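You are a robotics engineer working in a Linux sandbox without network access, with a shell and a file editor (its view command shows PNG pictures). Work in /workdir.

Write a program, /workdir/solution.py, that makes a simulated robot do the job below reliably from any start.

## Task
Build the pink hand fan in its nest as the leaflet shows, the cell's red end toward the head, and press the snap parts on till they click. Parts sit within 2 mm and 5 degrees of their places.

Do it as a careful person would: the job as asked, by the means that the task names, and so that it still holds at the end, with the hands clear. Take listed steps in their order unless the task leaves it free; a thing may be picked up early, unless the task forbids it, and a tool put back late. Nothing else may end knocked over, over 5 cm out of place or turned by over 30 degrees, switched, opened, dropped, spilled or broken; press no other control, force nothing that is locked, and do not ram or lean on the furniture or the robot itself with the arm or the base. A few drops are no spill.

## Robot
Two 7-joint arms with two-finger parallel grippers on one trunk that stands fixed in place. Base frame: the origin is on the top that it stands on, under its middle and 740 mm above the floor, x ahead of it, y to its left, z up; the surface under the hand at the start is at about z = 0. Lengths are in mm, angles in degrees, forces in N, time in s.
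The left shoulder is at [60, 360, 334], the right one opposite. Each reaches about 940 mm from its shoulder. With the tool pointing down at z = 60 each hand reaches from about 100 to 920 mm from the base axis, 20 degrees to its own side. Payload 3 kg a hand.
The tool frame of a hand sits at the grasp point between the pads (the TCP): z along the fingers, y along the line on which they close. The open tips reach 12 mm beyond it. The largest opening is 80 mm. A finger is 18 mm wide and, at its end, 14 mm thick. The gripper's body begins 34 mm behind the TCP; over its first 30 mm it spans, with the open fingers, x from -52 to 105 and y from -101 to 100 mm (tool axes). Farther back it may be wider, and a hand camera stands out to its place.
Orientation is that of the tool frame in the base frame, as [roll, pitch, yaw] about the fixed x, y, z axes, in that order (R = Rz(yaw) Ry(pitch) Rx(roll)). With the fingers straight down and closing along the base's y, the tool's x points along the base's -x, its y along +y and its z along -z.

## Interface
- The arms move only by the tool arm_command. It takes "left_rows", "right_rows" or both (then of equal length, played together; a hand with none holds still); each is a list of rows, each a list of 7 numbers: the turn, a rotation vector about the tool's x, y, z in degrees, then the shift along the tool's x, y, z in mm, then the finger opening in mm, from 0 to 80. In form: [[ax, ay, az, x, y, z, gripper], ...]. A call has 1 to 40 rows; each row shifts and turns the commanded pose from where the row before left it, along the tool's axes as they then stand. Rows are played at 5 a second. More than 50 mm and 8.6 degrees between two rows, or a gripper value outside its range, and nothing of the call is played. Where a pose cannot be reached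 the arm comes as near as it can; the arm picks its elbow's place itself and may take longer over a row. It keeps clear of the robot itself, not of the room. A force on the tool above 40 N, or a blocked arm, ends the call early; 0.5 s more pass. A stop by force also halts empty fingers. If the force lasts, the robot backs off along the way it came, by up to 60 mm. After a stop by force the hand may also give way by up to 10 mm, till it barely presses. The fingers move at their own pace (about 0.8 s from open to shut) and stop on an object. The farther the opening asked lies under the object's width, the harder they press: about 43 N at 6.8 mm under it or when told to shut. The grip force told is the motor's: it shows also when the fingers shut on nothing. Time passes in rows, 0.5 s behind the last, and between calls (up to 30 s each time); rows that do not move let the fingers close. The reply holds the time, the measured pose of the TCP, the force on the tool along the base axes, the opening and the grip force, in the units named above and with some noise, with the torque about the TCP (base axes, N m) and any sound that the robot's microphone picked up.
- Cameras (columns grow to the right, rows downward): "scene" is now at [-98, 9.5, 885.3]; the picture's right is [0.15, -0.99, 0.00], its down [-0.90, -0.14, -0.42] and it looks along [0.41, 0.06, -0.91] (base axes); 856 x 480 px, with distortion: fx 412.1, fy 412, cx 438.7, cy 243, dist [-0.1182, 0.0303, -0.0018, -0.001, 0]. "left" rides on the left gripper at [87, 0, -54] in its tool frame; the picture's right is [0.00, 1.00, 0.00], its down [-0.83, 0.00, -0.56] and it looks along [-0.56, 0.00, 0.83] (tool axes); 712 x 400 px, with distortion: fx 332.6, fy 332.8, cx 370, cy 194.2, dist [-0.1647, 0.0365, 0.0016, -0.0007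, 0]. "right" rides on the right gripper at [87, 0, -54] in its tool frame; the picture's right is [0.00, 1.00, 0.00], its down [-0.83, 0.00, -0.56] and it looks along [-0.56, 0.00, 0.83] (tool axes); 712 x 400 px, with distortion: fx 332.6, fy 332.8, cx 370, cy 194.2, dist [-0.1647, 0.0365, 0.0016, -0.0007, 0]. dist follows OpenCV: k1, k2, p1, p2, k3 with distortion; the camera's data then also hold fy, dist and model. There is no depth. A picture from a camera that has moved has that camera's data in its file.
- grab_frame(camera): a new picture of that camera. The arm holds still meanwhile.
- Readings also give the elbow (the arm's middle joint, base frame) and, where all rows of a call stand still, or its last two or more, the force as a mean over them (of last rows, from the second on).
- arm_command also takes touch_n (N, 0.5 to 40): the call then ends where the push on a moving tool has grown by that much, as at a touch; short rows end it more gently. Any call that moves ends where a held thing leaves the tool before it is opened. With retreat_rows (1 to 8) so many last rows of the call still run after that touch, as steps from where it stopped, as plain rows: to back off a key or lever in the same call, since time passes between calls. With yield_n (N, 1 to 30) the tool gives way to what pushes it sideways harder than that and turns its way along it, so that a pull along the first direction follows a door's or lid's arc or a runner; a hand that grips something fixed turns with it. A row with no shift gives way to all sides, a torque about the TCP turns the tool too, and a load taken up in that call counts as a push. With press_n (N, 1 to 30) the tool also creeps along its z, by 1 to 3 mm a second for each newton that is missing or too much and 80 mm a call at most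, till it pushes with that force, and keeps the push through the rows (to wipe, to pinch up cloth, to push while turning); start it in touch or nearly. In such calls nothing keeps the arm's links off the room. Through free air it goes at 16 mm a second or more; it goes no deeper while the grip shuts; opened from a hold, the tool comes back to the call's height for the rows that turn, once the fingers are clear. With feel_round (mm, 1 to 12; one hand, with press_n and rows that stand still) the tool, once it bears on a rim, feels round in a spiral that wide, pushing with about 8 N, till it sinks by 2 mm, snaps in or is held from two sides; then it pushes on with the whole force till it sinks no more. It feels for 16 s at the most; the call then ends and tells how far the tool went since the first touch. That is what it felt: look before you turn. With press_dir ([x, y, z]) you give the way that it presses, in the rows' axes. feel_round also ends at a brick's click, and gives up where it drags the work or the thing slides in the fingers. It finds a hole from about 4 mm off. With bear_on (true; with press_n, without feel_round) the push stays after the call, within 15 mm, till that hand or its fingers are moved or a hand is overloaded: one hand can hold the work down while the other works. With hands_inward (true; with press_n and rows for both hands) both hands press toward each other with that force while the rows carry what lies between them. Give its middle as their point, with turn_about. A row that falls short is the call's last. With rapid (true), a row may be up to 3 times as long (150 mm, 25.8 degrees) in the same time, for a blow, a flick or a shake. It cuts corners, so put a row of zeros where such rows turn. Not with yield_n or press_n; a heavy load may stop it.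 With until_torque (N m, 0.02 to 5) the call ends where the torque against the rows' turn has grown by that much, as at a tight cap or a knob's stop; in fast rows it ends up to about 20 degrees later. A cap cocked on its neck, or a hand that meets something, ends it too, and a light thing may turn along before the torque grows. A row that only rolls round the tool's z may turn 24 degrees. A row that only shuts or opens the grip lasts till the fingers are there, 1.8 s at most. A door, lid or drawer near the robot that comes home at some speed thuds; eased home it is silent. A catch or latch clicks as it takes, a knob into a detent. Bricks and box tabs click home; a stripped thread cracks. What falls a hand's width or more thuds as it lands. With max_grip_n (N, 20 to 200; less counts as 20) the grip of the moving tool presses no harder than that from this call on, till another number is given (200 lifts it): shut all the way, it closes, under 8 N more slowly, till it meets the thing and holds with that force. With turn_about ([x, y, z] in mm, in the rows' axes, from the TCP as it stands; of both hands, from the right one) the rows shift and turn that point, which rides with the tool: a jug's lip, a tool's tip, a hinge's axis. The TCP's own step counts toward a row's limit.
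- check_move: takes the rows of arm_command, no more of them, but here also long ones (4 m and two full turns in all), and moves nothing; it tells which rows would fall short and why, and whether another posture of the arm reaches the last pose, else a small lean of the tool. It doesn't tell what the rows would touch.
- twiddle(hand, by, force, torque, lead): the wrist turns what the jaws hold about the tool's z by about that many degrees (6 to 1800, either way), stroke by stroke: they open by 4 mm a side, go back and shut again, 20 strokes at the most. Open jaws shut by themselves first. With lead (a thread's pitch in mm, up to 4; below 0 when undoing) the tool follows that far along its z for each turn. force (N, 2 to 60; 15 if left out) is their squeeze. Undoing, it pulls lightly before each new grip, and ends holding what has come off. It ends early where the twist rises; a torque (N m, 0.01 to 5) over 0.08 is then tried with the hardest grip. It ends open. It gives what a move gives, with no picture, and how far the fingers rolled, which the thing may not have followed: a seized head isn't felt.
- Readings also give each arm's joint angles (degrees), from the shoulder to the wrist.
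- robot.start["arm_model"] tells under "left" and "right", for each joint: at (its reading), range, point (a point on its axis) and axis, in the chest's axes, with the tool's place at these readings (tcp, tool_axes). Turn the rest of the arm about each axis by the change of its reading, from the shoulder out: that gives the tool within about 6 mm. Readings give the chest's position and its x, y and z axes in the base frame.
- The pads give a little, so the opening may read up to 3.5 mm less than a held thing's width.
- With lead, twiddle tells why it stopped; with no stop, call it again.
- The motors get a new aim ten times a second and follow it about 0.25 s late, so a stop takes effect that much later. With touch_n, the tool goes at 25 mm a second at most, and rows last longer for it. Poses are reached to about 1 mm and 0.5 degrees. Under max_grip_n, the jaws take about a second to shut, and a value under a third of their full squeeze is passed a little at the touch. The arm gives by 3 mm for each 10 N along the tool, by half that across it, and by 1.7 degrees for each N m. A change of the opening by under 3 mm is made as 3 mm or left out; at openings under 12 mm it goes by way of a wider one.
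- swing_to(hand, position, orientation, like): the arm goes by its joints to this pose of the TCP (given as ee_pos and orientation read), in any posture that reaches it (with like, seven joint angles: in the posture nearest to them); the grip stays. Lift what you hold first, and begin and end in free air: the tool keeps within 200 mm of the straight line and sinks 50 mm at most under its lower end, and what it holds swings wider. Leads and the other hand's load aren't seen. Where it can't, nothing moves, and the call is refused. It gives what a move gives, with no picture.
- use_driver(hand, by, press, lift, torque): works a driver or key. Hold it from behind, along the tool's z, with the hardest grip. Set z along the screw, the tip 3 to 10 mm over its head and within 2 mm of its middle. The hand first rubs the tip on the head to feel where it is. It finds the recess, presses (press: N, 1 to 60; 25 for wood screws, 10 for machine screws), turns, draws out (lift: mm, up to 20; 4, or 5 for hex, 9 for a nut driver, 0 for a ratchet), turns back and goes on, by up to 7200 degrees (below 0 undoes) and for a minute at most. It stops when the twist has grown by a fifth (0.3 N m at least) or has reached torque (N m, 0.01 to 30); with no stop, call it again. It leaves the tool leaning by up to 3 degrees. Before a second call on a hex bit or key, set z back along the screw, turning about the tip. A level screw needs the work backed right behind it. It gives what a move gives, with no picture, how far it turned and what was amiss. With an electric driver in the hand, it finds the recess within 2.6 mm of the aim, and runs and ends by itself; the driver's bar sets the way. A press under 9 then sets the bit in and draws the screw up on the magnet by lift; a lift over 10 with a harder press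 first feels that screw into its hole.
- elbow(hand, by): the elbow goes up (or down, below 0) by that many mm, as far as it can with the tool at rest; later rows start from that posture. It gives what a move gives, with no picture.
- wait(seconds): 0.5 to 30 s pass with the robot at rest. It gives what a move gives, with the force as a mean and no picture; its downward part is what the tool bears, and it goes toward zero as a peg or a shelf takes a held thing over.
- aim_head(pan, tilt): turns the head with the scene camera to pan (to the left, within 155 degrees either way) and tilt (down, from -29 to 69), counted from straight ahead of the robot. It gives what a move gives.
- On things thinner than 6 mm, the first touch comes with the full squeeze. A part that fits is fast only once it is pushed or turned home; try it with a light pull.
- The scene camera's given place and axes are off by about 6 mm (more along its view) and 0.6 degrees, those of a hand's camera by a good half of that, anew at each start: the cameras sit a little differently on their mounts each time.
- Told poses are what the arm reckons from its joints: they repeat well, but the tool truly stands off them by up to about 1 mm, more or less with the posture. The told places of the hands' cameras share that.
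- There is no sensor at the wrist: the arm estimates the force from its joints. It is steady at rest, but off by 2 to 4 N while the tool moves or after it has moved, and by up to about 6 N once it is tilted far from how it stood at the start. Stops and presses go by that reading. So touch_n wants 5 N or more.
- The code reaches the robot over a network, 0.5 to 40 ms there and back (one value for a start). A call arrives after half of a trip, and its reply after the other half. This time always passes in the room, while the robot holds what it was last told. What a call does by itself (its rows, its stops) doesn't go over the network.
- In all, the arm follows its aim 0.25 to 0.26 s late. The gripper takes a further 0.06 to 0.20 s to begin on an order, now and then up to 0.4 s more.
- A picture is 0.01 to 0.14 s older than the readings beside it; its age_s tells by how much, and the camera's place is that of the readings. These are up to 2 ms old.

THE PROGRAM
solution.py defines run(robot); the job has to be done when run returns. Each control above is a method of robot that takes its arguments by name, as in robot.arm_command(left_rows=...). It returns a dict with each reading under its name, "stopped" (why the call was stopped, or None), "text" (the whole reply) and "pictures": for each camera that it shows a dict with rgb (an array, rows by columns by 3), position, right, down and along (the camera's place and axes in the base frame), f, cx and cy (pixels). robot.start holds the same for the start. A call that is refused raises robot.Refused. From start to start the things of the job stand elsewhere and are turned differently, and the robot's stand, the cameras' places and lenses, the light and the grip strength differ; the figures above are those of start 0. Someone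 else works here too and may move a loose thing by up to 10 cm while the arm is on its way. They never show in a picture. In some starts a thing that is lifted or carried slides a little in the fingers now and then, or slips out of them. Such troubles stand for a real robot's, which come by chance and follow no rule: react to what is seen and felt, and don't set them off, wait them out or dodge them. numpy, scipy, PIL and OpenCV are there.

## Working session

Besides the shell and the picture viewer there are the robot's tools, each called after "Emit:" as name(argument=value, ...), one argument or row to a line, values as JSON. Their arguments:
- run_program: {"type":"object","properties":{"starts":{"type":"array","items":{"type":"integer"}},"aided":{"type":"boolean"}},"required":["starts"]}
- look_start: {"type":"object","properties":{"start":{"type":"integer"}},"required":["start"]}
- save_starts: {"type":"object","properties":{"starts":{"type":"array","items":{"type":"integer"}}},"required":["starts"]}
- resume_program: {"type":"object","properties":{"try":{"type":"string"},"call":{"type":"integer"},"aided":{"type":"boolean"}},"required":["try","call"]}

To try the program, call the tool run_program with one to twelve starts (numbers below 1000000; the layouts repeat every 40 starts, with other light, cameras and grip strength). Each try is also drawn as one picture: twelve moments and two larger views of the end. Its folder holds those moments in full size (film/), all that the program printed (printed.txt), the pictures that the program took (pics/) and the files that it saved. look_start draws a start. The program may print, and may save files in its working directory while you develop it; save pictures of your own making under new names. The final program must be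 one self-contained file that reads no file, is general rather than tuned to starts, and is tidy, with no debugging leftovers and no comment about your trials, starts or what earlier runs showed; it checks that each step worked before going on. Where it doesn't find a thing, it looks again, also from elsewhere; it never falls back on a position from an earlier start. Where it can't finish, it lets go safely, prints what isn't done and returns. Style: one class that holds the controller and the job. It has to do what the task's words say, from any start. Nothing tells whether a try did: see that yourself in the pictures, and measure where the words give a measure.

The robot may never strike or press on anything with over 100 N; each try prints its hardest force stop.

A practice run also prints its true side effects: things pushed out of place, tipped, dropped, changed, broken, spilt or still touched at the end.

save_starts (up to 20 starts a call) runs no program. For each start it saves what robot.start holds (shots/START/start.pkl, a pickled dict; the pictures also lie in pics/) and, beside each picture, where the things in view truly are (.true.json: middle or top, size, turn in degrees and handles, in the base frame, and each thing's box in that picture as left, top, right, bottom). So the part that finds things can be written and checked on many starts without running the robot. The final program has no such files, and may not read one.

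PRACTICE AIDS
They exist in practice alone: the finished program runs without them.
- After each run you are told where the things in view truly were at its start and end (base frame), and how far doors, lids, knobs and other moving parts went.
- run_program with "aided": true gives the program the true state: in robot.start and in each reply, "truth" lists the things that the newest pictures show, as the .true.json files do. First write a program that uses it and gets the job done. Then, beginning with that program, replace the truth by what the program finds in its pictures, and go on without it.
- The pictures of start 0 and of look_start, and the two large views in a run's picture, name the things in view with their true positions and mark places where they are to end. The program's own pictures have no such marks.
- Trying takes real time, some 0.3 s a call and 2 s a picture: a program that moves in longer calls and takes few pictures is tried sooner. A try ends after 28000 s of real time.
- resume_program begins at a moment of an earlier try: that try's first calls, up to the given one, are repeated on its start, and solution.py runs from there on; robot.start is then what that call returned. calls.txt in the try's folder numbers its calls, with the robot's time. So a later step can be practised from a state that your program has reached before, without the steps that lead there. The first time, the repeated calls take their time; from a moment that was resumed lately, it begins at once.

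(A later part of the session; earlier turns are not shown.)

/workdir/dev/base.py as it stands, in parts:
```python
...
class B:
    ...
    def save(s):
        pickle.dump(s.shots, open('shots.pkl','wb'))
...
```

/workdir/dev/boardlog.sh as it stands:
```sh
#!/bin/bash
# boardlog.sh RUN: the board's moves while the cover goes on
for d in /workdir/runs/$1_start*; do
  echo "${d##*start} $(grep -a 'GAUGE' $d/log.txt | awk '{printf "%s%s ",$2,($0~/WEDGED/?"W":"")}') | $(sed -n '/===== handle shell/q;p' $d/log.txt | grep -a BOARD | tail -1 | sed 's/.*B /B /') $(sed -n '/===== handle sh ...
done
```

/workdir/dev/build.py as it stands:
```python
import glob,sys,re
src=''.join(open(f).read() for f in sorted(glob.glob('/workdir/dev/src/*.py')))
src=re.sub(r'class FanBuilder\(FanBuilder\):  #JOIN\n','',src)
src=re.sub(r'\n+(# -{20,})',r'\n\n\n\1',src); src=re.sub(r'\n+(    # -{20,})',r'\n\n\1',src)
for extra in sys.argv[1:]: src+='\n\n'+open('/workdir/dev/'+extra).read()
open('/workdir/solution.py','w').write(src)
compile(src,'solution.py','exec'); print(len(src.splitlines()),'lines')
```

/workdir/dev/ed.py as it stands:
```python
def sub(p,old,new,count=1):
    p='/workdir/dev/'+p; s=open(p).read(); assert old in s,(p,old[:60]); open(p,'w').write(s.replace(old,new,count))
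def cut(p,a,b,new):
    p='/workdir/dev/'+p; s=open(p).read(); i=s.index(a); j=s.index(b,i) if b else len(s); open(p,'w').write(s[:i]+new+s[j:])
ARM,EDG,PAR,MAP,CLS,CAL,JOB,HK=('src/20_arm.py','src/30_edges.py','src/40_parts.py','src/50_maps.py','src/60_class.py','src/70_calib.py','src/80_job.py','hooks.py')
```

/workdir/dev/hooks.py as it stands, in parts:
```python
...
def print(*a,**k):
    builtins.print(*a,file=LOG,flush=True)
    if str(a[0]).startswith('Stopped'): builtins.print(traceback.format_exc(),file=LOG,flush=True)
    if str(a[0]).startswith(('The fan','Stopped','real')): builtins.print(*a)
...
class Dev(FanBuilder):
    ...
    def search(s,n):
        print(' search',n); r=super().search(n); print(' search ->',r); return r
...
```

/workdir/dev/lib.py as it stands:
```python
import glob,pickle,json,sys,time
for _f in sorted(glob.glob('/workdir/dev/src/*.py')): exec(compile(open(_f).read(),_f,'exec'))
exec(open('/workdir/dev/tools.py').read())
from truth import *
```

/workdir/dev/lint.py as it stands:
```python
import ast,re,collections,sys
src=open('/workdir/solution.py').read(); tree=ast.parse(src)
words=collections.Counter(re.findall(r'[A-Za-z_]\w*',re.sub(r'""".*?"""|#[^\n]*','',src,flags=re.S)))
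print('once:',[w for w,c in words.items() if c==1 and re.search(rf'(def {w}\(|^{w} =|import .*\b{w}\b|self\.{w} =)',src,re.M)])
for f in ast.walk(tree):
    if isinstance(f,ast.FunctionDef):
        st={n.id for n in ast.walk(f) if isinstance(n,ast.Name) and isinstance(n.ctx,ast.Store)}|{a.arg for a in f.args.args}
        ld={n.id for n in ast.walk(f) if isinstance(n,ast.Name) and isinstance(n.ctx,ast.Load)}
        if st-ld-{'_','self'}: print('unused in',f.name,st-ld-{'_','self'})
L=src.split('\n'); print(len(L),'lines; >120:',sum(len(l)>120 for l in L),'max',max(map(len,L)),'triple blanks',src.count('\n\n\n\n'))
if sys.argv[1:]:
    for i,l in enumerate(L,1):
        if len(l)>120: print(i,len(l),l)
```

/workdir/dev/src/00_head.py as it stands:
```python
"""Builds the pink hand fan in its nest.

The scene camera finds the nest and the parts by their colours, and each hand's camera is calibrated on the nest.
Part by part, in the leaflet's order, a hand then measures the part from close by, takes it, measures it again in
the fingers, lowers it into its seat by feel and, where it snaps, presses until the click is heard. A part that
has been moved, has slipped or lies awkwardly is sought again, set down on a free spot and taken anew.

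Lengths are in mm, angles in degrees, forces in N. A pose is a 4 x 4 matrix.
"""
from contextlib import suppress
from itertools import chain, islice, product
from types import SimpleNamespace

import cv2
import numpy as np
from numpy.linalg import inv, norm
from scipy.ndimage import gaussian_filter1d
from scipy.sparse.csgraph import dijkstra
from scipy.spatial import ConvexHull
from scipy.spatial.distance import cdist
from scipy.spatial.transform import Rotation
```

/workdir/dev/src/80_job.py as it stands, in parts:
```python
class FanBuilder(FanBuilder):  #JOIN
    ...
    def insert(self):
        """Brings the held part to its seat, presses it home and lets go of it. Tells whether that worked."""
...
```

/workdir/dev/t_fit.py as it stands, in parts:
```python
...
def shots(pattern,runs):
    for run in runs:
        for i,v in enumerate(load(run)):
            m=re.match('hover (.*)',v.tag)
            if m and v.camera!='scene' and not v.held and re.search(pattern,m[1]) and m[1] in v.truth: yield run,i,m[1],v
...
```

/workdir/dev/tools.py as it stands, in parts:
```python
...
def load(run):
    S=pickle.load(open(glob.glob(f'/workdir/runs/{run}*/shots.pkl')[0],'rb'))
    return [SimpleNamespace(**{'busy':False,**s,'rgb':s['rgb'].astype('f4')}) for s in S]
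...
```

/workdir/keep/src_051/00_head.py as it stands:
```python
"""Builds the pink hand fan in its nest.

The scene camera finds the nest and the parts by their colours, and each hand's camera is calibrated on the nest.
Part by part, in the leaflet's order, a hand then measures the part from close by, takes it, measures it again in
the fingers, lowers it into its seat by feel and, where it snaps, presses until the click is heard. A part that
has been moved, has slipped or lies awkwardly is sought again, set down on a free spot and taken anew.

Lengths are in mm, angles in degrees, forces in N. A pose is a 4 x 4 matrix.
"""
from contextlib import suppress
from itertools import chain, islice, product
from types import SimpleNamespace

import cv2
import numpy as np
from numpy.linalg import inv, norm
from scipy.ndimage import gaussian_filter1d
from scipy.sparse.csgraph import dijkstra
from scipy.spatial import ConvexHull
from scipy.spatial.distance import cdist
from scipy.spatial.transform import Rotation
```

Emit:
run_program(
  starts=[346,348,349,350,374,377],
  aided=true,
)

```text
start 346: the program ran to its end; ended at 539 s after 439 calls; force stops 0; side effects: none; picture: runs/084_start346/film.png
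truly, at the start (base frame, mm): fan back shell middle [368.0, 74.0, 10.0], turned -88.0 degrees; small fan motor middle [381.0, -231.0, 13.0], turned 59.0 degrees; switch board middle [468.0, -272.0, 10.0], turned 148.0 degrees; motor clamp ring middle [568.0, -427.0, 5.0], turned 113.0 degrees; six-bladed rotor middle [468.0, -375.0, 7.0], turned -160.0 degrees; front guard middle [492.0, 293.0, 16.0], turned 173.0 degrees; guard badge middle [307.0, -420.0, 5.0], turned 56.0 degrees; rechargeable cell middle [198.0, -106.0, 14.0], turned -93.0 degrees; handle shell middle [198.0, 221.0, 9.0], turned -95.0 degrees; push button middle [196.0, -147.0, 5.0], turned -30.0 degrees; hand fan leaflet middle [617.0, -2.0, 133.0], turned -88.0 degrees; unfinished fan middle [381.0, -563.0, 34.0], turned -93.0 degrees; unfinished fan middle [466.0, -647.0, 34.0], turned -87.0 degrees; unfinished fan middle [291.0, -649.0, 34.0], turned -85.0 degrees; unfinished fan middle [466.0, -728.0, 34.0], turned -92.0 degrees; cell rest middle [288.0, -235.0, 9.0], turned -90.0 degrees
truly, at the end (base frame, mm): fan back shell middle [353.0, -70.0, 20.0], turned -90.0 degrees; motor clamp ring middle [413.0, -70.0, 24.0], turned 154.0 degrees; six-bladed rotor middle [413.0, -70.0, 37.0], turned -89.0 degrees; front guard middle [413.0, -70.0, 40.0], turned 173.0 degrees; guard badge middle [413.0, -70.0, 53.0], turned -144.0 degrees; handle shell middle [305.0, -70.0, 29.0], turned -90.0 degrees; push button middle [346.0, -70.0, 43.0], turned 112.0 degrees
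The fan is built.
real 437 cpu 53

start 348: the program ran to its end; ended at 637 s after 514 calls; force stops 0; side effects: none; picture: runs/084_start348/film.png
truly, at the start (base frame, mm): fan back shell middle [359.0, 306.0, 10.0], turned -175.0 degrees; small fan motor middle [389.0, -145.0, 13.0], turned -129.0 degrees; switch board middle [388.0, 30.0, 20.0], turned -29.0 degrees; motor clamp ring middle [131.0, 18.0, 5.0], turned 164.0 degrees; six-bladed rotor middle [301.0, -313.0, 7.0], turned -87.0 degrees; front guard middle [493.0, 377.0, 16.0], turned 74.0 degrees; guard badge middle [394.0, -82.0, 5.0], turned -180.0 degrees; rechargeable cell middle [109.0, -257.0, 9.0], turned -90.0 degrees; handle shell middle [152.0, 233.0, 9.0], turned 26.0 degrees; push button middle [460.0, -148.0, 5.0], turned -3.0 degrees; hand fan leaflet middle [627.0, 30.0, 133.0], turned -90.0 degrees; cell rest middle [288.0, -135.0, 9.0], turned -90.0 degrees; unfinished fan middle [381.0, -463.0, 34.0], turned -93.0 degrees
truly, at the end (base frame, mm): fan back shell middle [352.0, 30.0, 20.0], turned -90.0 degrees; six-bladed rotor middle [413.0, 30.0, 37.0], turned -30.0 degrees; front guard middle [412.0, 30.0, 40.0], turned 14.0 degrees; guard badge middle [412.0, 30.0, 53.0], turned -100.0 degrees; rechargeable cell middle [286.0, 30.0, 24.0], turned -90.0 degrees; handle shell middle [304.0, 30.0, 29.0], turned -90.0 degrees; push button middle [345.0, 30.0, 43.0], turned 17.0 degrees
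The fan is built.
real 538 cpu 80

start 349: the program ran to its end; ended at 622 s after 498 calls; force stops 0; side effects: none; picture: runs/084_start349/film.png
truly, at the start (base frame, mm): fan back shell middle [229.0, 160.0, 10.0], turned -94.0 degrees; small fan motor middle [397.0, 159.0, 13.0], turned 178.0 degrees; switch board middle [336.0, 3.0, 20.0], turned 32.0 degrees; motor clamp ring middle [398.0, -193.0, 5.0], turned -58.0 degrees; six-bladed rotor middle [341.0, -349.0, 7.0], turned 11.0 degrees; front guard middle [485.0, 328.0, 16.0], turned 160.0 degrees; guard badge middle [158.0, -221.0, 5.0], turned -22.0 degrees; rechargeable cell middle [435.0, -7.0, 19.0], turned -24.0 degrees; handle shell middle [302.0, 306.0, 9.0], turned -19.0 degrees; push button middle [212.0, -283.0, 5.0], turned 18.0 degrees; hand fan leaflet middle [627.0, 30.0, 133.0], turned -90.0 degrees; unfinished fan middle [381.0, -463.0, 34.0], turned -93.0 degrees; unfinished fan middle [466.0, -547.0, 34.0], turned -87.0 degrees; unfinished fan middle [466.0, -628.0, 34.0], turned -92.0 degrees; cell rest middle [288.0, -135.0, 9.0], turned -90.0 degrees; unfinished fan middle [291.0, -549.0, 34.0], turned -85.0 degrees
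truly, at the end (base frame, mm): fan back shell middle [354.0, 30.0, 20.0], turned -90.0 degrees; motor clamp ring middle [414.0, 29.0, 24.0], turned -38.0 degrees; six-bladed rotor middle [414.0, 30.0, 37.0], turned 95.0 degrees; front guard middle [414.0, 29.0, 40.0], turned 100.0 degrees; guard badge middle [414.0, 29.0, 53.0], turned 52.0 degrees; handle shell middle [305.0, 30.0, 29.0], turned -90.0 degrees; push button middle [346.0, 30.0, 43.0], turned 140.0 degrees
The fan is built.
real 499 cpu 68

start 350: the program ran to its end; ended at 688 s after 525 calls; force stops 1, the hardest at 50 N; side effects: none; picture: runs/084_start350/film.png
truly, at the start (base frame, mm): fan back shell middle [313.0, 295.0, 10.0], turned -90.0 degrees; switch board middle [267.0, -243.0, 10.0], turned -28.0 degrees; motor clamp ring middle [367.0, -191.0, 5.0], turned 55.0 degrees; six-bladed rotor middle [219.0, -269.0, 7.0], turned -67.0 degrees; front guard middle [320.0, 547.0, 16.0], turned 104.0 degrees; guard badge middle [154.0, 39.0, 5.0], turned -160.0 degrees; rechargeable cell middle [453.0, 3.0, 9.0], turned 148.0 degrees; handle shell middle [290.0, 402.0, 9.0], turned -75.0 degrees; hand fan leaflet middle [617.0, 89.0, 133.0], turned -88.0 degrees; cell rest middle [288.0, -35.0, 9.0], turned -90.0 degrees
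truly, at the end (base frame, mm): fan back shell middle [353.0, 131.0, 20.0], turned -90.0 degrees; switch board middle [343.0, 130.0, 34.0], turned -90.0 degrees; six-bladed rotor middle [413.0, 131.0, 37.0], turned -29.0 degrees; front guard middle [413.0, 131.0, 40.0], turned 24.0 degrees; guard badge middle [413.0, 131.0, 53.0], turned 40.0 degrees; rechargeable cell middle [287.0, 131.0, 24.0], turned -90.0 degrees; handle shell middle [304.0, 131.0, 29.0], turned -90.0 degrees; push button middle [346.0, 130.0, 43.0], turned -74.0 degrees
The fan is built.
real 575 cpu 89

start 374: the program ran to its end; ended at 625 s after 504 calls; force stops 0; side effects: none; picture: runs/084_start374/film.png
truly, at the start (base frame, mm): fan back shell middle [373.0, 150.0, 10.0], turned -90.0 degrees; small fan motor middle [165.0, -224.0, 13.0], turned -13.0 degrees; switch board middle [392.0, -140.0, 20.0], turned 140.0 degrees; motor clamp ring middle [389.0, -141.0, 5.0], turned -117.0 degrees; six-bladed rotor middle [541.0, -281.0, 7.0], turned -175.0 degrees; front guard middle [447.0, 413.0, 16.0], turned -136.0 degrees; guard badge middle [307.0, -354.0, 5.0], turned 10.0 degrees; rechargeable cell middle [304.0, -91.0, 12.0], turned -13.0 degrees; handle shell middle [175.0, 218.0, 9.0], turned -121.0 degrees; push button middle [130.0, -93.0, 5.0], turned -148.0 degrees; hand fan leaflet middle [609.0, 53.0, 133.0], turned -86.0 degrees; unfinished fan middle [381.0, -463.0, 34.0], turned -93.0 degrees; cell rest middle [292.0, -149.0, 9.0], turned -103.0 degrees; unfinished fan middle [466.0, -547.0, 34.0], turned -87.0 degrees; unfinished fan middle [291.0, -549.0, 34.0], turned -85.0 degrees; unfinished fan middle [466.0, -628.0, 34.0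], turned -92.0 degrees
truly, at the end (base frame, mm): fan back shell middle [354.0, 29.0, 20.0], turned -90.0 degrees; motor clamp ring middle [414.0, 29.0, 24.0], turned -137.0 degrees; six-bladed rotor middle [414.0, 29.0, 37.0], turned -145.0 degrees; front guard middle [414.0, 29.0, 40.0], turned -136.0 degrees; guard badge middle [414.0, 29.0, 53.0], turned 30.0 degrees; handle shell middle [305.0, 30.0, 29.0], turned -90.0 degrees; push button middle [346.0, 30.0, 43.0], turned -48.0 degrees
The fan is built.
real 495 cpu 68

start 377: the program ran to its end; ended at 758 s after 589 calls; force stops 0; side effects: none; picture: runs/084_start377/film.png
truly, at the start (base frame, mm): fan back shell middle [227.0, 223.0, 10.0], turned -76.0 degrees; small fan motor middle [59.0, -153.0, 13.0], turned -37.0 degrees; switch board middle [165.0, 26.0, 16.0], turned 167.0 degrees; motor clamp ring middle [379.0, -70.0, 5.0], turned -111.0 degrees; six-bladed rotor middle [322.0, -209.0, 7.0], turned -51.0 degrees; front guard middle [487.0, 422.0, 16.0], turned 112.0 degrees; guard badge middle [56.0, -237.0, 5.0], turned -179.0 degrees; rechargeable cell middle [312.0, 78.0, 19.0], turned -74.0 degrees; handle shell middle [307.0, 403.0, 9.0], turned -171.0 degrees; push button middle [408.0, -338.0, 5.0], turned 129.0 degrees; hand fan leaflet middle [557.0, 77.0, 133.0], turned -88.0 degrees; cell rest middle [238.0, -85.0, 9.0], turned -90.0 degrees; unfinished fan middle [331.0, -413.0, 34.0], turned -93.0 degrees
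truly, at the end (base frame, mm): fan back shell middle [303.0, 80.0, 20.0], turned -90.0 degrees; switch board middle [292.0, 80.0, 34.0], turned -90.0 degrees; six-bladed rotor middle [363.0, 80.0, 37.0], turned -29.0 degrees; front guard middle [363.0, 80.0, 40.0], turned 52.0 degrees; guard badge middle [363.0, 80.0, 53.0], turned -73.0 degrees; handle shell middle [255.0, 80.0, 29.0], turned -90.0 degrees; push button middle [296.0, 80.0, 43.0], turned -151.0 degrees
The fan is built.
real 616 cpu 102
```

```bash
cd /workdir; dev/boardlog.sh 084 | cut -c1-420; for d in runs/084*; do echo $d; grep -a -A4 DENY $d/log.txt | cut -c1-130 | grep -av "^ fit\|handy"; done | head -70; grep -a -A22 "===== handle shell" runs/084_start350/log.txt | cut -c1-170; grep -a GAUGE runs/084_start350/log.txt
```

```text
346 0.4  |  > B 341 -69 -90 0 S 354 -69 > held B 341 -69 -90 0 S 353 -70 > pressing B 341 -69 -90 0 S 353 -69  slips 0 
348 0.7  |  > B 340 29 -90 0 S 353 30 > held B 340 29 -90 0 S 352 30 > pressing snap B 340 30 -90 0 S 353 30 > pressing B 340 29 -90 0 S 352 30  slips 0 
349 0.5  |  > B 341 29 -90 0 S 353 29 > pressing B 341 29 -90 0 S 353 30 > pressing B 341 30 -90 0 S 353 30 > pressing B 342 30 -91 0 S 353 30 > pressing B 342 30 -91 0 S 354 30  slips 0 
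350 1.9W 1.8W 1.7W 1.7W  |  > B 341 130 -90 0 S 353 130 > pressing B 343 129 -91 1 S 353 130 > pressing B 343 129 23 -91 1 S 353 130 > pressing snap B 343 130 23 -91 1 S 353 130 > pressing B 343 129 23 -91 1 S 353 130  slips 0   STOP 257 arm_command stopped in row 1 (left hand): the force on the tool passed its limi 
374 0.1  |  > B 342 30 -90 0 S 354 29 > held B 341 29 -90 0 S 353 29 > pressing B 341 30 -90 0 S 353 29 > pressing B 341 30 -90 0 S 353 30  slips 0 
377 0.5  |  > B 291 79 -90 0 S 303 79 > held B 291 80 -91 0 S 303 80 > pressing B 291 80 -90 0 S 303 80  slips 2   STOP 148 swing_to stopped (right hand): the held thing left the tool; the commanded pose   STOP 351 arm_command stopped in row 2 (left hand): the held thing left the tool; the com 
runs/084_start346
 DENY spots cell
 lower 0.1 [[-0.1, 0.2, 0.4], [-0.3, 0.3, -0.2], [-0.2, -0.3, 8.1]] [-0.3  2.   0.9] 61
 aside cell False [ 199.24 -107.07  -25.14]
 grip cell ('left', 50, 'aside', 27, 155, 0, '', '', '', [72, 20, 1, 139, -1, 21, -131]) 0.1
runs/084_start348
 DENY spots switch board
 lower 0.5 [[-0.4, -0.3, -0.6], [0.2, 0.3, -0.5], [0.1, 0.0, 8.5]] [ 1.1 -0.4  2.8] 64
 aside switch board False [389.28  33.3   60.66]
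 grip switch board ('left', 240, 'aside', 21, -39, 22, '', '', '', [44, 26, 0, 123, 2, 53, 3]) 4.2
--
 DENY spots clamp ring
 lower 0.0 [[-0.2, 0.2, 0.0], [-0.4, 0.4, -0.6], [-0.1, -0.3, 8.0]] [ 0.1 -1.3  0.2] 156
 aside clamp ring False [131.06  17.37 161.81]
 grip clamp ring ('left', 481, 'aside', 49, -178, 12, '', '', '', [82, 8, -4, 159, 40, 19, -139]) 2.1
runs/084_start349
 DENY spots cell
 lower 0.3 [[-0.3, -0.2, -0.5], [-0.7, 0.3, 0.2], [0.5, 0.2, 8.3]] [ 0.4 -0.1  1.1] 60
 aside cell False [435.97  -6.11  66.4 ]
 grip cell ('right', 393, 'aside', 80, 166, 28, 'drawn', '', '', [52, 21, -5, 136, -70, 24, -53]) 2.6
--
 DENY spots switch board
 lower 0.3 [[0.1, 0.1, -0.3], [-0.2, -0.0, -0.4], [0.5, -0.7, 8.3]] [-0.5  0.6  0.1] 109
 aside switch board False [334.1    6.83 121.97]
 grip switch board ('left', 230, 'aside', 21, -58, 22, '', '', '', [53, 24, 0, 126, -3, 52, -3]) 3.7
runs/084_start350
 DENY spots cell
 lower -0.4 [[-0.0, -0.1, -0.2], [-0.0, -0.0, 0.0], [-0.2, -0.2, 7.6]] [-1.1  0.   2.1] 54
 aside cell False [ 453.1     2.82 -121.48]
 grip cell ('left', 81, 'aside', 80, -31, 0, '', '', '', [42, 25, 0, 130, 0, 25, 11]) 2.4
--
 DENY spots motor
 lower 0.4 [[0.6, -0.1, 0.6], [0.5, -0.2, -0.2], [0.9, -0.7, 8.4]] [-0.4  1.5  0.8] 153
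 aside motor False [ 94.07 -30.2  164.06]
 grip motor ('left', 566, 'aside', 39, 144, 28, '', '', '', [73, 20, 3, 138, 23, 47, -159]) 4.3
runs/084_start374
 DENY spots cell
 lower -0.4 [[-0.4, 0.6, -0.1], [-0.1, 0.3, -0.6], [0.2, 0.3, 7.6]] [-1.4  0.9  0.4] 55
 aside cell False [304.19 -90.96  79.12]
 grip cell ('left', 35, 'aside', 33, -101, 0, '', '', '', [61, 22, 0, 134, 0, 23, -39]) 0.1
--
 DENY spots switch board
 lower 0.6 [[0.2, 0.3, 0.5], [0.5, 0.3, -0.0], [0.2, 0.1, 8.6]] [1.1 1.7 0.3] 104
 aside switch board False [ 389.9  -141.89 -130.84]
 grip switch board ('right', 2, 'aside', 27, 49, 0, '', '', '', [32, 11, 1, 156, -1, 13, -15]) 0.1
runs/084_start377
 DENY spots cell
 lower -0.4 [[0.4, 0.3, -0.1], [0.3, -0.5, -0.0], [-0.1, -0.1, 7.6]] [-1.4 -0.6  1.2] 61
 aside cell False [310.37  77.81  15.81]
 grip cell ('left', 162, 'aside', 80, -74, 0, '', '', '', [46, 7, 2, 160, -1, 13, -25]) 2.6
--
 DENY spots switch board
 lower 3.6 [[0.3, -0.1, 0.7], [-0.6, -0.1, -0.1], [-0.9, 0.2, 11.6]] [-3.1 -0.3  0.3] 110
 aside switch board False [ 168.39   22.07 -100.5 ]
 grip switch board ('right', 208, 'aside', 21, 179, 12, '', '', '', [71, 10, 2, 155, -45, 17, -63]) 2.6
===== handle shell 384 550.9
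 grip handle shell ('right', 237, 'direct', 49, 17, 0, '', '', '', [67, 71, 14, 44, -15, 66, 61]) 0.1
  BOARD 384  None  B 341 130 24 -90 0 S 353 130 10 -90 0
 fit handle shell [289.73 402.33   0.01] 15 tilt 0 0.79 71
 grip handle shell ('right', 183, 'direct', 49, 15, 0, '', '', '', [64, 72, 21, 44, -22, 66, 65]) 0.1
 gripped [ 0.17  0.05 -0.14 -0.08] ('TRUE', [-0.4, -0.1, 7.2], 0, 0)
 take True 399 33.3 37.0
 slide True [ 0.  0. -0.] [0.7 0.7 0.7 0.7] ('TRUE', [-0.5, -0.3, 7.0], 0, 0)
 fan [-0.03  0.05  0.1  -0.01] [ 0.02  0.06 -0.  ]
 lower 1.1 [[1.2, 0.2, -0.2], [-0.1, 0.2, 0.5], [-0.1, -0.1, 1.1]] [-0.2  0.4  1.9] 407
 lower 1.4 [[0.2, -0.7, -0.0], [0.3, 0.4, 0.9], [0.5, 0.8, 2.4]] [-0.1  0.3  1.3] 415
  BOARD 415 pressing None  B 343 129 24 -91 1 S 353 130 10 -90 0
  BOARD 416 pressing None  B 343 129 23 -91 1 S 353 130 10 -90 0
  BOARD 421 pressing None snap B 343 130 23 -91 1 S 353 130 10 -90 0
  BOARD 422 pressing None  B 343 129 23 -91 1 S 353 130 10 -90 0
 press True 1.5/4 1.4/5 1.4/7 1.2/11 1.2/14 1.1/16 0.3/17 0.5/6 [0.4  0.62]
 insert True ([304.0, 130.0, 29.0], [20.0, 38.0], -90.0, 0)
GAUGE 1.9 [-1.5 -1.  -0.5] (array([ 2., -1.]), -1.0, 1, [23.0, 44.0], [353.0, 130.0, 20.0], 0, 'WEDGED')
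 lower 0.1 [[0.1, 0.3, -0.5], [0.3, 0.3, 0.2], [0.1, 0.5, 1.1]] [-2.3  1.5  3.2] 434
  BOARD 434  None  B 343 130 23 -91 1 S 353 131 10 -90 0
  BOARD 435  None  B 343 130 23 -91 2 S 354 131 10 -90 0
  BOARD 436  None  B 343 130 23 -90 2 S 354 131 10 -90 0
  BOARD 437  None  B 343 130 23 -90 2 S 353 131 10 -90 0
GAUGE 1.9 [-1.5 -1.  -0.5] (array([ 2., -1.]), -1.0, 1, [23.0, 44.0], [353.0, 130.0, 20.0], 0, 'WEDGED')
GAUGE 1.8 [-2.7 -0.9 -0.1] (array([ 2., -1.]), 0.0, 2, [23.0, 44.0], [353.0, 131.0, 20.0], 0, 'WEDGED')
GAUGE 1.7 [-1.3  1.4 -0.8] (array([ 1., -1.]), 0.0, 2, [23.0, 44.0], [354.0, 131.0, 20.0], 0, 'WEDGED')
GAUGE 1.7 [-0.8 -0.1 -0.3] (array([ 2., -1.]), 0.0, 2, [23.0, 44.0], [353.0, 131.0, 20.0], 0, 'WEDGED')
```

```bash
cd /workdir/dev; cat > /tmp/e.py <<'E'
from ed import *
sub('src/00_head.py','''has been moved, has slipped or lies awkwardly is sought again, set down on a free spot and taken anew.
''','''has been moved, has slipped or lies awkwardly is sought again, set down on a free spot and taken anew. Once the
handle shell hides the switch board, the board's place is checked by the stem that shows in the shell's hole.
''')
E
./ee; grep -n "Levers the" src/80_job.py; cat > /tmp/g7.py <<'E'
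import sys; sys.path.insert(0,'/workdir/dev')
from lib import *
import re
rows=[]
for d in sorted(glob.glob('/workdir/runs/0[2-8]*_start*')):
    try: S=pickle.load(open(d+'/shots.pkl','rb'))
    except Exception as e: continue
    o=[i for i,s in enumerate(S) if s['tag']=='over handle shell']
    if len(o)!=1 or not S[o[0]]['truth']: continue
    after=[s for s in S[o[0]+1:] if 'handle shell' in s['built']]
    if not after: continue
    T,U=S[o[0]]['truth'],after[0]['truth']
    if 'back shell' not in T or 'switch board' not in U: continue
    c=lambda T,n:np.array(T[n]['centre'][:2]); W=lambda b:b['foot_top_z'][0]<24 or b['tilt']>0
    log=open(d+'/log.txt').read(); m=re.search(r'===== handle shell.*?\n press (\w+) ([^\[]*)\[',log,re.S)
    peak=max([float(x.split('/')[1]) for x in m.group(2).split()]) if m and m.group(2).strip() else 0
    rows.append((int(d.split('/')[-1][:3]),W(T['switch board']),W(U['switch board']),*(c(T,'switch board')-c(T,'back shell')),T['switch board']['yaw']-T['back shell']['yaw'],peak,*(c(U,'switch board')-c(U,'back shell')),int(d.split('start')[1])%40))
R=np.array(rows,float); np.save('/tmp/R7.npy',R); np.set_printoptions(suppress=True,precision=2,linewidth=200)
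print('run wedged_before wedged_after dx dy yaw peak dx dy layout'); print(R[R[:,2]>0])
for m in (R[:,2]==0,(R[:,2]>0)&(R[:,1]==0)): print(m.sum(),R[m].mean(0),R[m].std(0),np.abs(R[m,5]).mean())
E
python /tmp/g7.py
```

```text
438:        """Levers the switch board back by its stem, if fitting the handle shell has jolted it askew on its pegs.
run wedged_before wedged_after dx dy yaw peak dx dy layout
[[ 25.   0.   1. -12.   0.   0.  25. -11.   0.  34.]
 [ 26.   0.   1. -12.  -1.   0.  26. -11.   1.  20.]
 [ 26.   0.   1. -12.   0.   0.  22. -10.   1.  38.]
 [ 32.   0.   1. -12.   0.   0.  18. -11.  -1.   2.]
 [ 36.   0.   1. -12.   0.   0.  21. -10.   1.  25.]
 [ 36.   0.   1. -13.  -1.   0.  15. -13.   0.  33.]
 [ 37.   0.   1. -13.   0.   0.  18. -14.   0.  36.]
 [ 38.   0.   1. -12.   0.   0.  24. -10.   0.  10.]
 [ 41.   0.   1. -12.   0.   0.  20. -11.   0.  18.]
 [ 42.   0.   1. -11.   0.   0.  15. -11.   0.   7.]
 [ 42.   1.   1. -10.   0.  -1.  21. -10.   0.   8.]
 [ 47.   0.   1. -12.   0.   0.  17. -11.   1.  28.]
 [ 48.   0.   1. -12.  -1.   0.  20. -14.   0.   0.]
 [ 49.   0.   1. -12.   0.   0.  23. -11.   1.  29.]
 [ 50.   0.   1. -12.   1.   0.  20. -11.   0.  13.]
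 [ 50.   0.   1. -12.   0.   0.  18. -11.   1.   2.]
 [ 50.   0.   1. -12.   0.   0.  15. -11.   0.  14.]
 [ 50.   0.   1. -13.   0.   0.  17. -11.   0.  19.]
 [ 71.   0.   1. -12.   1.   0.  23. -14.   1.  30.]
 [ 74.   0.   1. -12.   0.   0.  16. -10.  -1.   3.]
 [ 84.   0.   1. -12.   0.   0.  17. -10.  -1.  30.]]
225 [ 47.12   0.     0.   -11.92   0.04  -0.    18.44 -12.12   0.01  18.75] [18.96  0.    0.    0.5   0.43  0.47  2.92  0.49  0.52 11.08] 0.17333333333333334
20 [ 45.6    0.     1.   -12.1   -0.05   0.    19.5  -11.3    0.2   19.55] [15.41  0.    0.    0.44  0.5   0.    3.35  1.31  0.68 12.26] 0.0
```

```bash
cd /workdir; grep -av check_move runs/084_start350/calls.txt | sed -n '400,424p' | tr '\n' ';'; head -3 runs/084_start350/calls.txt; cat > solution.py <<'E'
import numpy as np
from scipy.spatial.transform import Rotation as Ro
def run(robot):
    S={'r':robot.start}; L=open('log.txt','w')
    def show(tag,r):
        S['r']=r; T={t['name']:t for t in r.get('truth') or []}
        f=lambda n:' '.join('%.0f'%v for v in [*T[n]['centre'][:2],*T[n]['foot_top_z'],T[n]['yaw'],T[n]['tilt']]) if n in T else None
        print(tag,r['right_ee_pos'],r['right_force'],r.get('heard') or '','B',f('switch board'),'S',f('fan back shell'),'C',f('handle shell'),file=L,flush=True)
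    R=Ro.from_euler('xyz',robot.start['right_orientation'],degrees=True).as_matrix()
    def by(x,y,z,n=1,**o):
        d=R.T@(x,y,z); show((x,y,z),robot.arm_command(right_rows=[[0,0,0,*(d/n).tolist(),0]]*n,**o))
    show('start',robot.start)
    by(0,0,0,10)
    for k in range(9):
        by(0,0,-1.2,3)
        if S['r'].get('heard'): break
    by(0,0,10,3)
E
```

```text
427 575.6 s swing_to;428 576.6 s wait;429 576.6 s grab_frame;431 578.2 s arm_command;432 579.5 s arm_command;433 580.6 s arm_command;434 581.5 s arm_command;435 583.9 s arm_command;436 584.8 s arm_command;437 586.3 s arm_command;438 587.4 s arm_command;439 588.1 s arm_command;440 589.4 s arm_command;441 590.5 s arm_command;442 591.6 s arm_command;443 594.1 s arm_command;444 594.8 s arm_command;445 595.5 s arm_command;446 596.2 s arm_command;447 596.9 s arm_command;448 597.6 s arm_command;449 598.3 s arm_command;450 599.0 s arm_command;451 599.8 s arm_command;452 601.1 s arm_command;1 4.7 s swing_to
2 7.2 s swing_to
3 8.2 s wait
```

Emit:
resume_program(
  try="084_start350",
  call=443,
  aided=true,
)

```text
start 350: the program ran to its end; ended at 605 s after 9 calls; force stops 1, the hardest at 50 N; side effects: none; picture: runs/085_start350/film.png
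truly, at the start (base frame, mm): fan back shell middle [313.0, 295.0, 10.0], turned -90.0 degrees; switch board middle [267.0, -243.0, 10.0], turned -28.0 degrees; motor clamp ring middle [367.0, -191.0, 5.0], turned 55.0 degrees; six-bladed rotor middle [219.0, -269.0, 7.0], turned -67.0 degrees; front guard middle [320.0, 547.0, 16.0], turned 104.0 degrees; guard badge middle [154.0, 39.0, 5.0], turned -160.0 degrees; rechargeable cell middle [453.0, 3.0, 9.0], turned 148.0 degrees; handle shell middle [290.0, 402.0, 9.0], turned -75.0 degrees; hand fan leaflet middle [617.0, 89.0, 133.0], turned -88.0 degrees; cell rest middle [288.0, -35.0, 9.0], turned -90.0 degrees
truly, at the end (base frame, mm): fan back shell middle [353.0, 130.0, 20.0], turned -90.0 degrees; switch board middle [341.0, 130.0, 34.0], turned -90.0 degrees; six-bladed rotor middle [413.0, 130.0, 37.0], turned -28.0 degrees; front guard middle [413.0, 130.0, 40.0], turned 24.0 degrees; guard badge middle [413.0, 130.0, 53.0], turned 40.0 degrees; handle shell middle [304.0, 130.0, 29.0], turned -90.0 degrees; push button middle [431.0, -67.0, 5.0], turned -94.0 degrees; cell rest middle [288.0, -35.0, 9.0], turned -90.0 degrees; hand fan leaflet middle [617.0, 89.0, 133.0], turned -88.0 degrees
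```

```bash
cd /workdir; cat $(ls -d runs/* | tail -1)/log.txt | cut -c1-200
```

```text
start [304.7, 131.2, 51.2] [-0.1, 0.3, 1.3]  B 341 130 24 44 -90 0 S 353 130 10 30 -90 0 C 304 131 21 39 -90 0
(0, 0, 0) [304.5, 129.9, 51.3] [-0.4, 1.5, 0.1]  B 341 130 24 44 -90 0 S 353 130 10 30 -90 0 C 305 130 21 39 -90 0
(0, 0, -1.2) [304.6, 130.0, 51.2] [-0.6, 1.1, 2.4]  B 341 130 24 44 -90 0 S 353 130 10 30 -90 0 C 305 130 21 39 -90 0
(0, 0, -1.2) [304.8, 130.4, 51.1] [-0.9, 0.7, 4.6]  B 341 130 24 44 -90 0 S 353 130 10 30 -90 0 C 305 130 21 39 -90 0
(0, 0, -1.2) [304.5, 131.2, 51.1] [-0.2, 0.1, 6.7]  B 341 130 24 44 -90 0 S 353 130 10 30 -90 0 C 305 131 21 39 -90 0
(0, 0, -1.2) [304.6, 131.2, 50.9] [-1.1, 0.3, 11.4]  B 341 130 24 44 -90 0 S 353 130 10 30 -90 0 C 305 131 21 39 -90 0
(0, 0, -1.2) [304.6, 131.3, 50.9] [-1.3, -0.4, 13.7]  B 341 130 24 44 -90 0 S 353 130 10 30 -90 0 C 305 131 21 39 -90 0
(0, 0, -1.2) [304.6, 131.5, 50.8] [-1.7, -1.4, 16.1]  B 341 130 24 44 -90 0 S 353 130 10 30 -90 0 C 305 131 21 39 -90 0
(0, 0, -1.2) [304.6, 131.0, 49.5] [-2.9, -4.0, 17.3] snap B 341 130 24 44 -90 0 S 353 130 10 30 -90 0 C 305 130 20 38 -90 0
(0, 0, 10) [304.3, 130.5, 52.2] [-0.7, 1.2, -0.1]  B 341 130 24 44 -90 0 S 353 130 10 30 -90 0 C 304 130 20 38 -90 0
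```

```bash
cd /workdir; python dev/build.py; python dev/lint.py all | cut -c1-200 | tail; python -m pyflakes solution.py 2>/dev/null | head; grep -n "open(\|pickle\|truth\|print(" solution.py | cut -c1-160; cp solution.py keep/solution_final_086.py; cat dev/verify.py
```

```text
1918 lines
once: ['__init__', 'run']
1919 lines; >120: 0 max 120 triple blanks 0
1026:        print(f"The {side} arm was stopped on its way: {reason}")
1553:        print(f"The fingers have lost the {self.held.name}.")
1829:            print("The switch board sits askew on its pegs.")
1898:            print("The fan is built.")
1900:            print(f"Stopped: {trouble}. Not fitted: {', '.join(name for name in PARTS if name not in self.built)}.")
"""verify.py RUN [STARTS]: crops of the fan from the hand pictures taken over the nest (one row a start)"""
import glob,json,sys,cv2,numpy as np,os
run=sys.argv[1]; rows=[]
for d in sorted(glob.glob(f'/workdir/runs/{run}_start*')):
    st=d.split('start')[1]
    if sys.argv[2:] and st not in sys.argv[2:]: continue
    P=[(f,json.load(open(f))) for f in sorted(glob.glob(d+'/pics/*.json')) if 'scene' not in f]
    # the last picture is taken over the button's seat
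    last=P[-1][1]; p=np.array(last['position']); a=np.array(last['along']); dn=np.array(last['down'])
    tcp=p+87*-(0.562*-a-0.827*dn)*-1 if False else None
    z=0.827*a-0.562*dn; x=-0.562*a-0.827*dn; tcp=p-86.6*x+53.6*z
    near=[]
    for f,c in P:
        p=np.array(c['position']); a=np.array(c['along']); dn=np.array(c['down']); t=p-86.6*(-0.562*a-0.827*dn)+53.6*(0.827*a-0.562*dn)
        if abs(t[1]-tcp[1])<25 and -75<t[0]-tcp[0]<85 and t[2]<125: near.append((f,c,t))
    def top(f,c,zz):
        xs,ys=np.meshgrid(np.arange(-105,110,.85)+tcp[0],-np.arange(-42,42,.85)+tcp[1])
        q=np.stack([xs,ys,zz+0*xs],-1)-c['position']; q=q@np.array([c['right'],c['down'],c['along']]).T
        K=np.array([[c['f'],0,c['cx']],[0,c['fy'],c['cy']],[0,0,1]])
        uv=cv2.projectPoints(q.reshape(-1,3),np.zeros(3),np.zeros(3),K,np.array(c['dist'],float))[0].reshape(*xs.shape,2).astype('f4')
        uv[(q[...,2]<10)|(np.hypot(q[...,0],q[...,1])>1.5*q[...,2])]=-9
        return cv2.remap(cv2.imread(f[:-5]+'.png'),uv,None,cv2.INTER_CUBIC)
    heads=[n for n in near if n[2][0]-tcp[0]>45]
    after=[n for n in near if n[0]>heads[-1][0]]
    k=max(i for i,n in enumerate(after) if n[2][0]-tcp[0]<-50 and i<len(after)-2)
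    board=after[k+1]; cover=[n for n in after[k+2:] if -58<n[2][0]-tcp[0]<-15]
    pick=[heads[-4],heads[-3],heads[-2],board,after[-1]]
    row=np.hstack([top(f,c,zz) for (f,c,t),zz in zip(pick,(35,32,40,30,38))])
    row=np.clip(row*(130/np.percentile(row,75)),0,255).astype('u1')
    cv2.putText(row,st,(2,14),0,.5,(0,255,255),1); rows.append(row)
cv2.imwrite(f'/tmp/verify_{run}.png',np.vstack(rows)); print(np.vstack(rows).shape)
```

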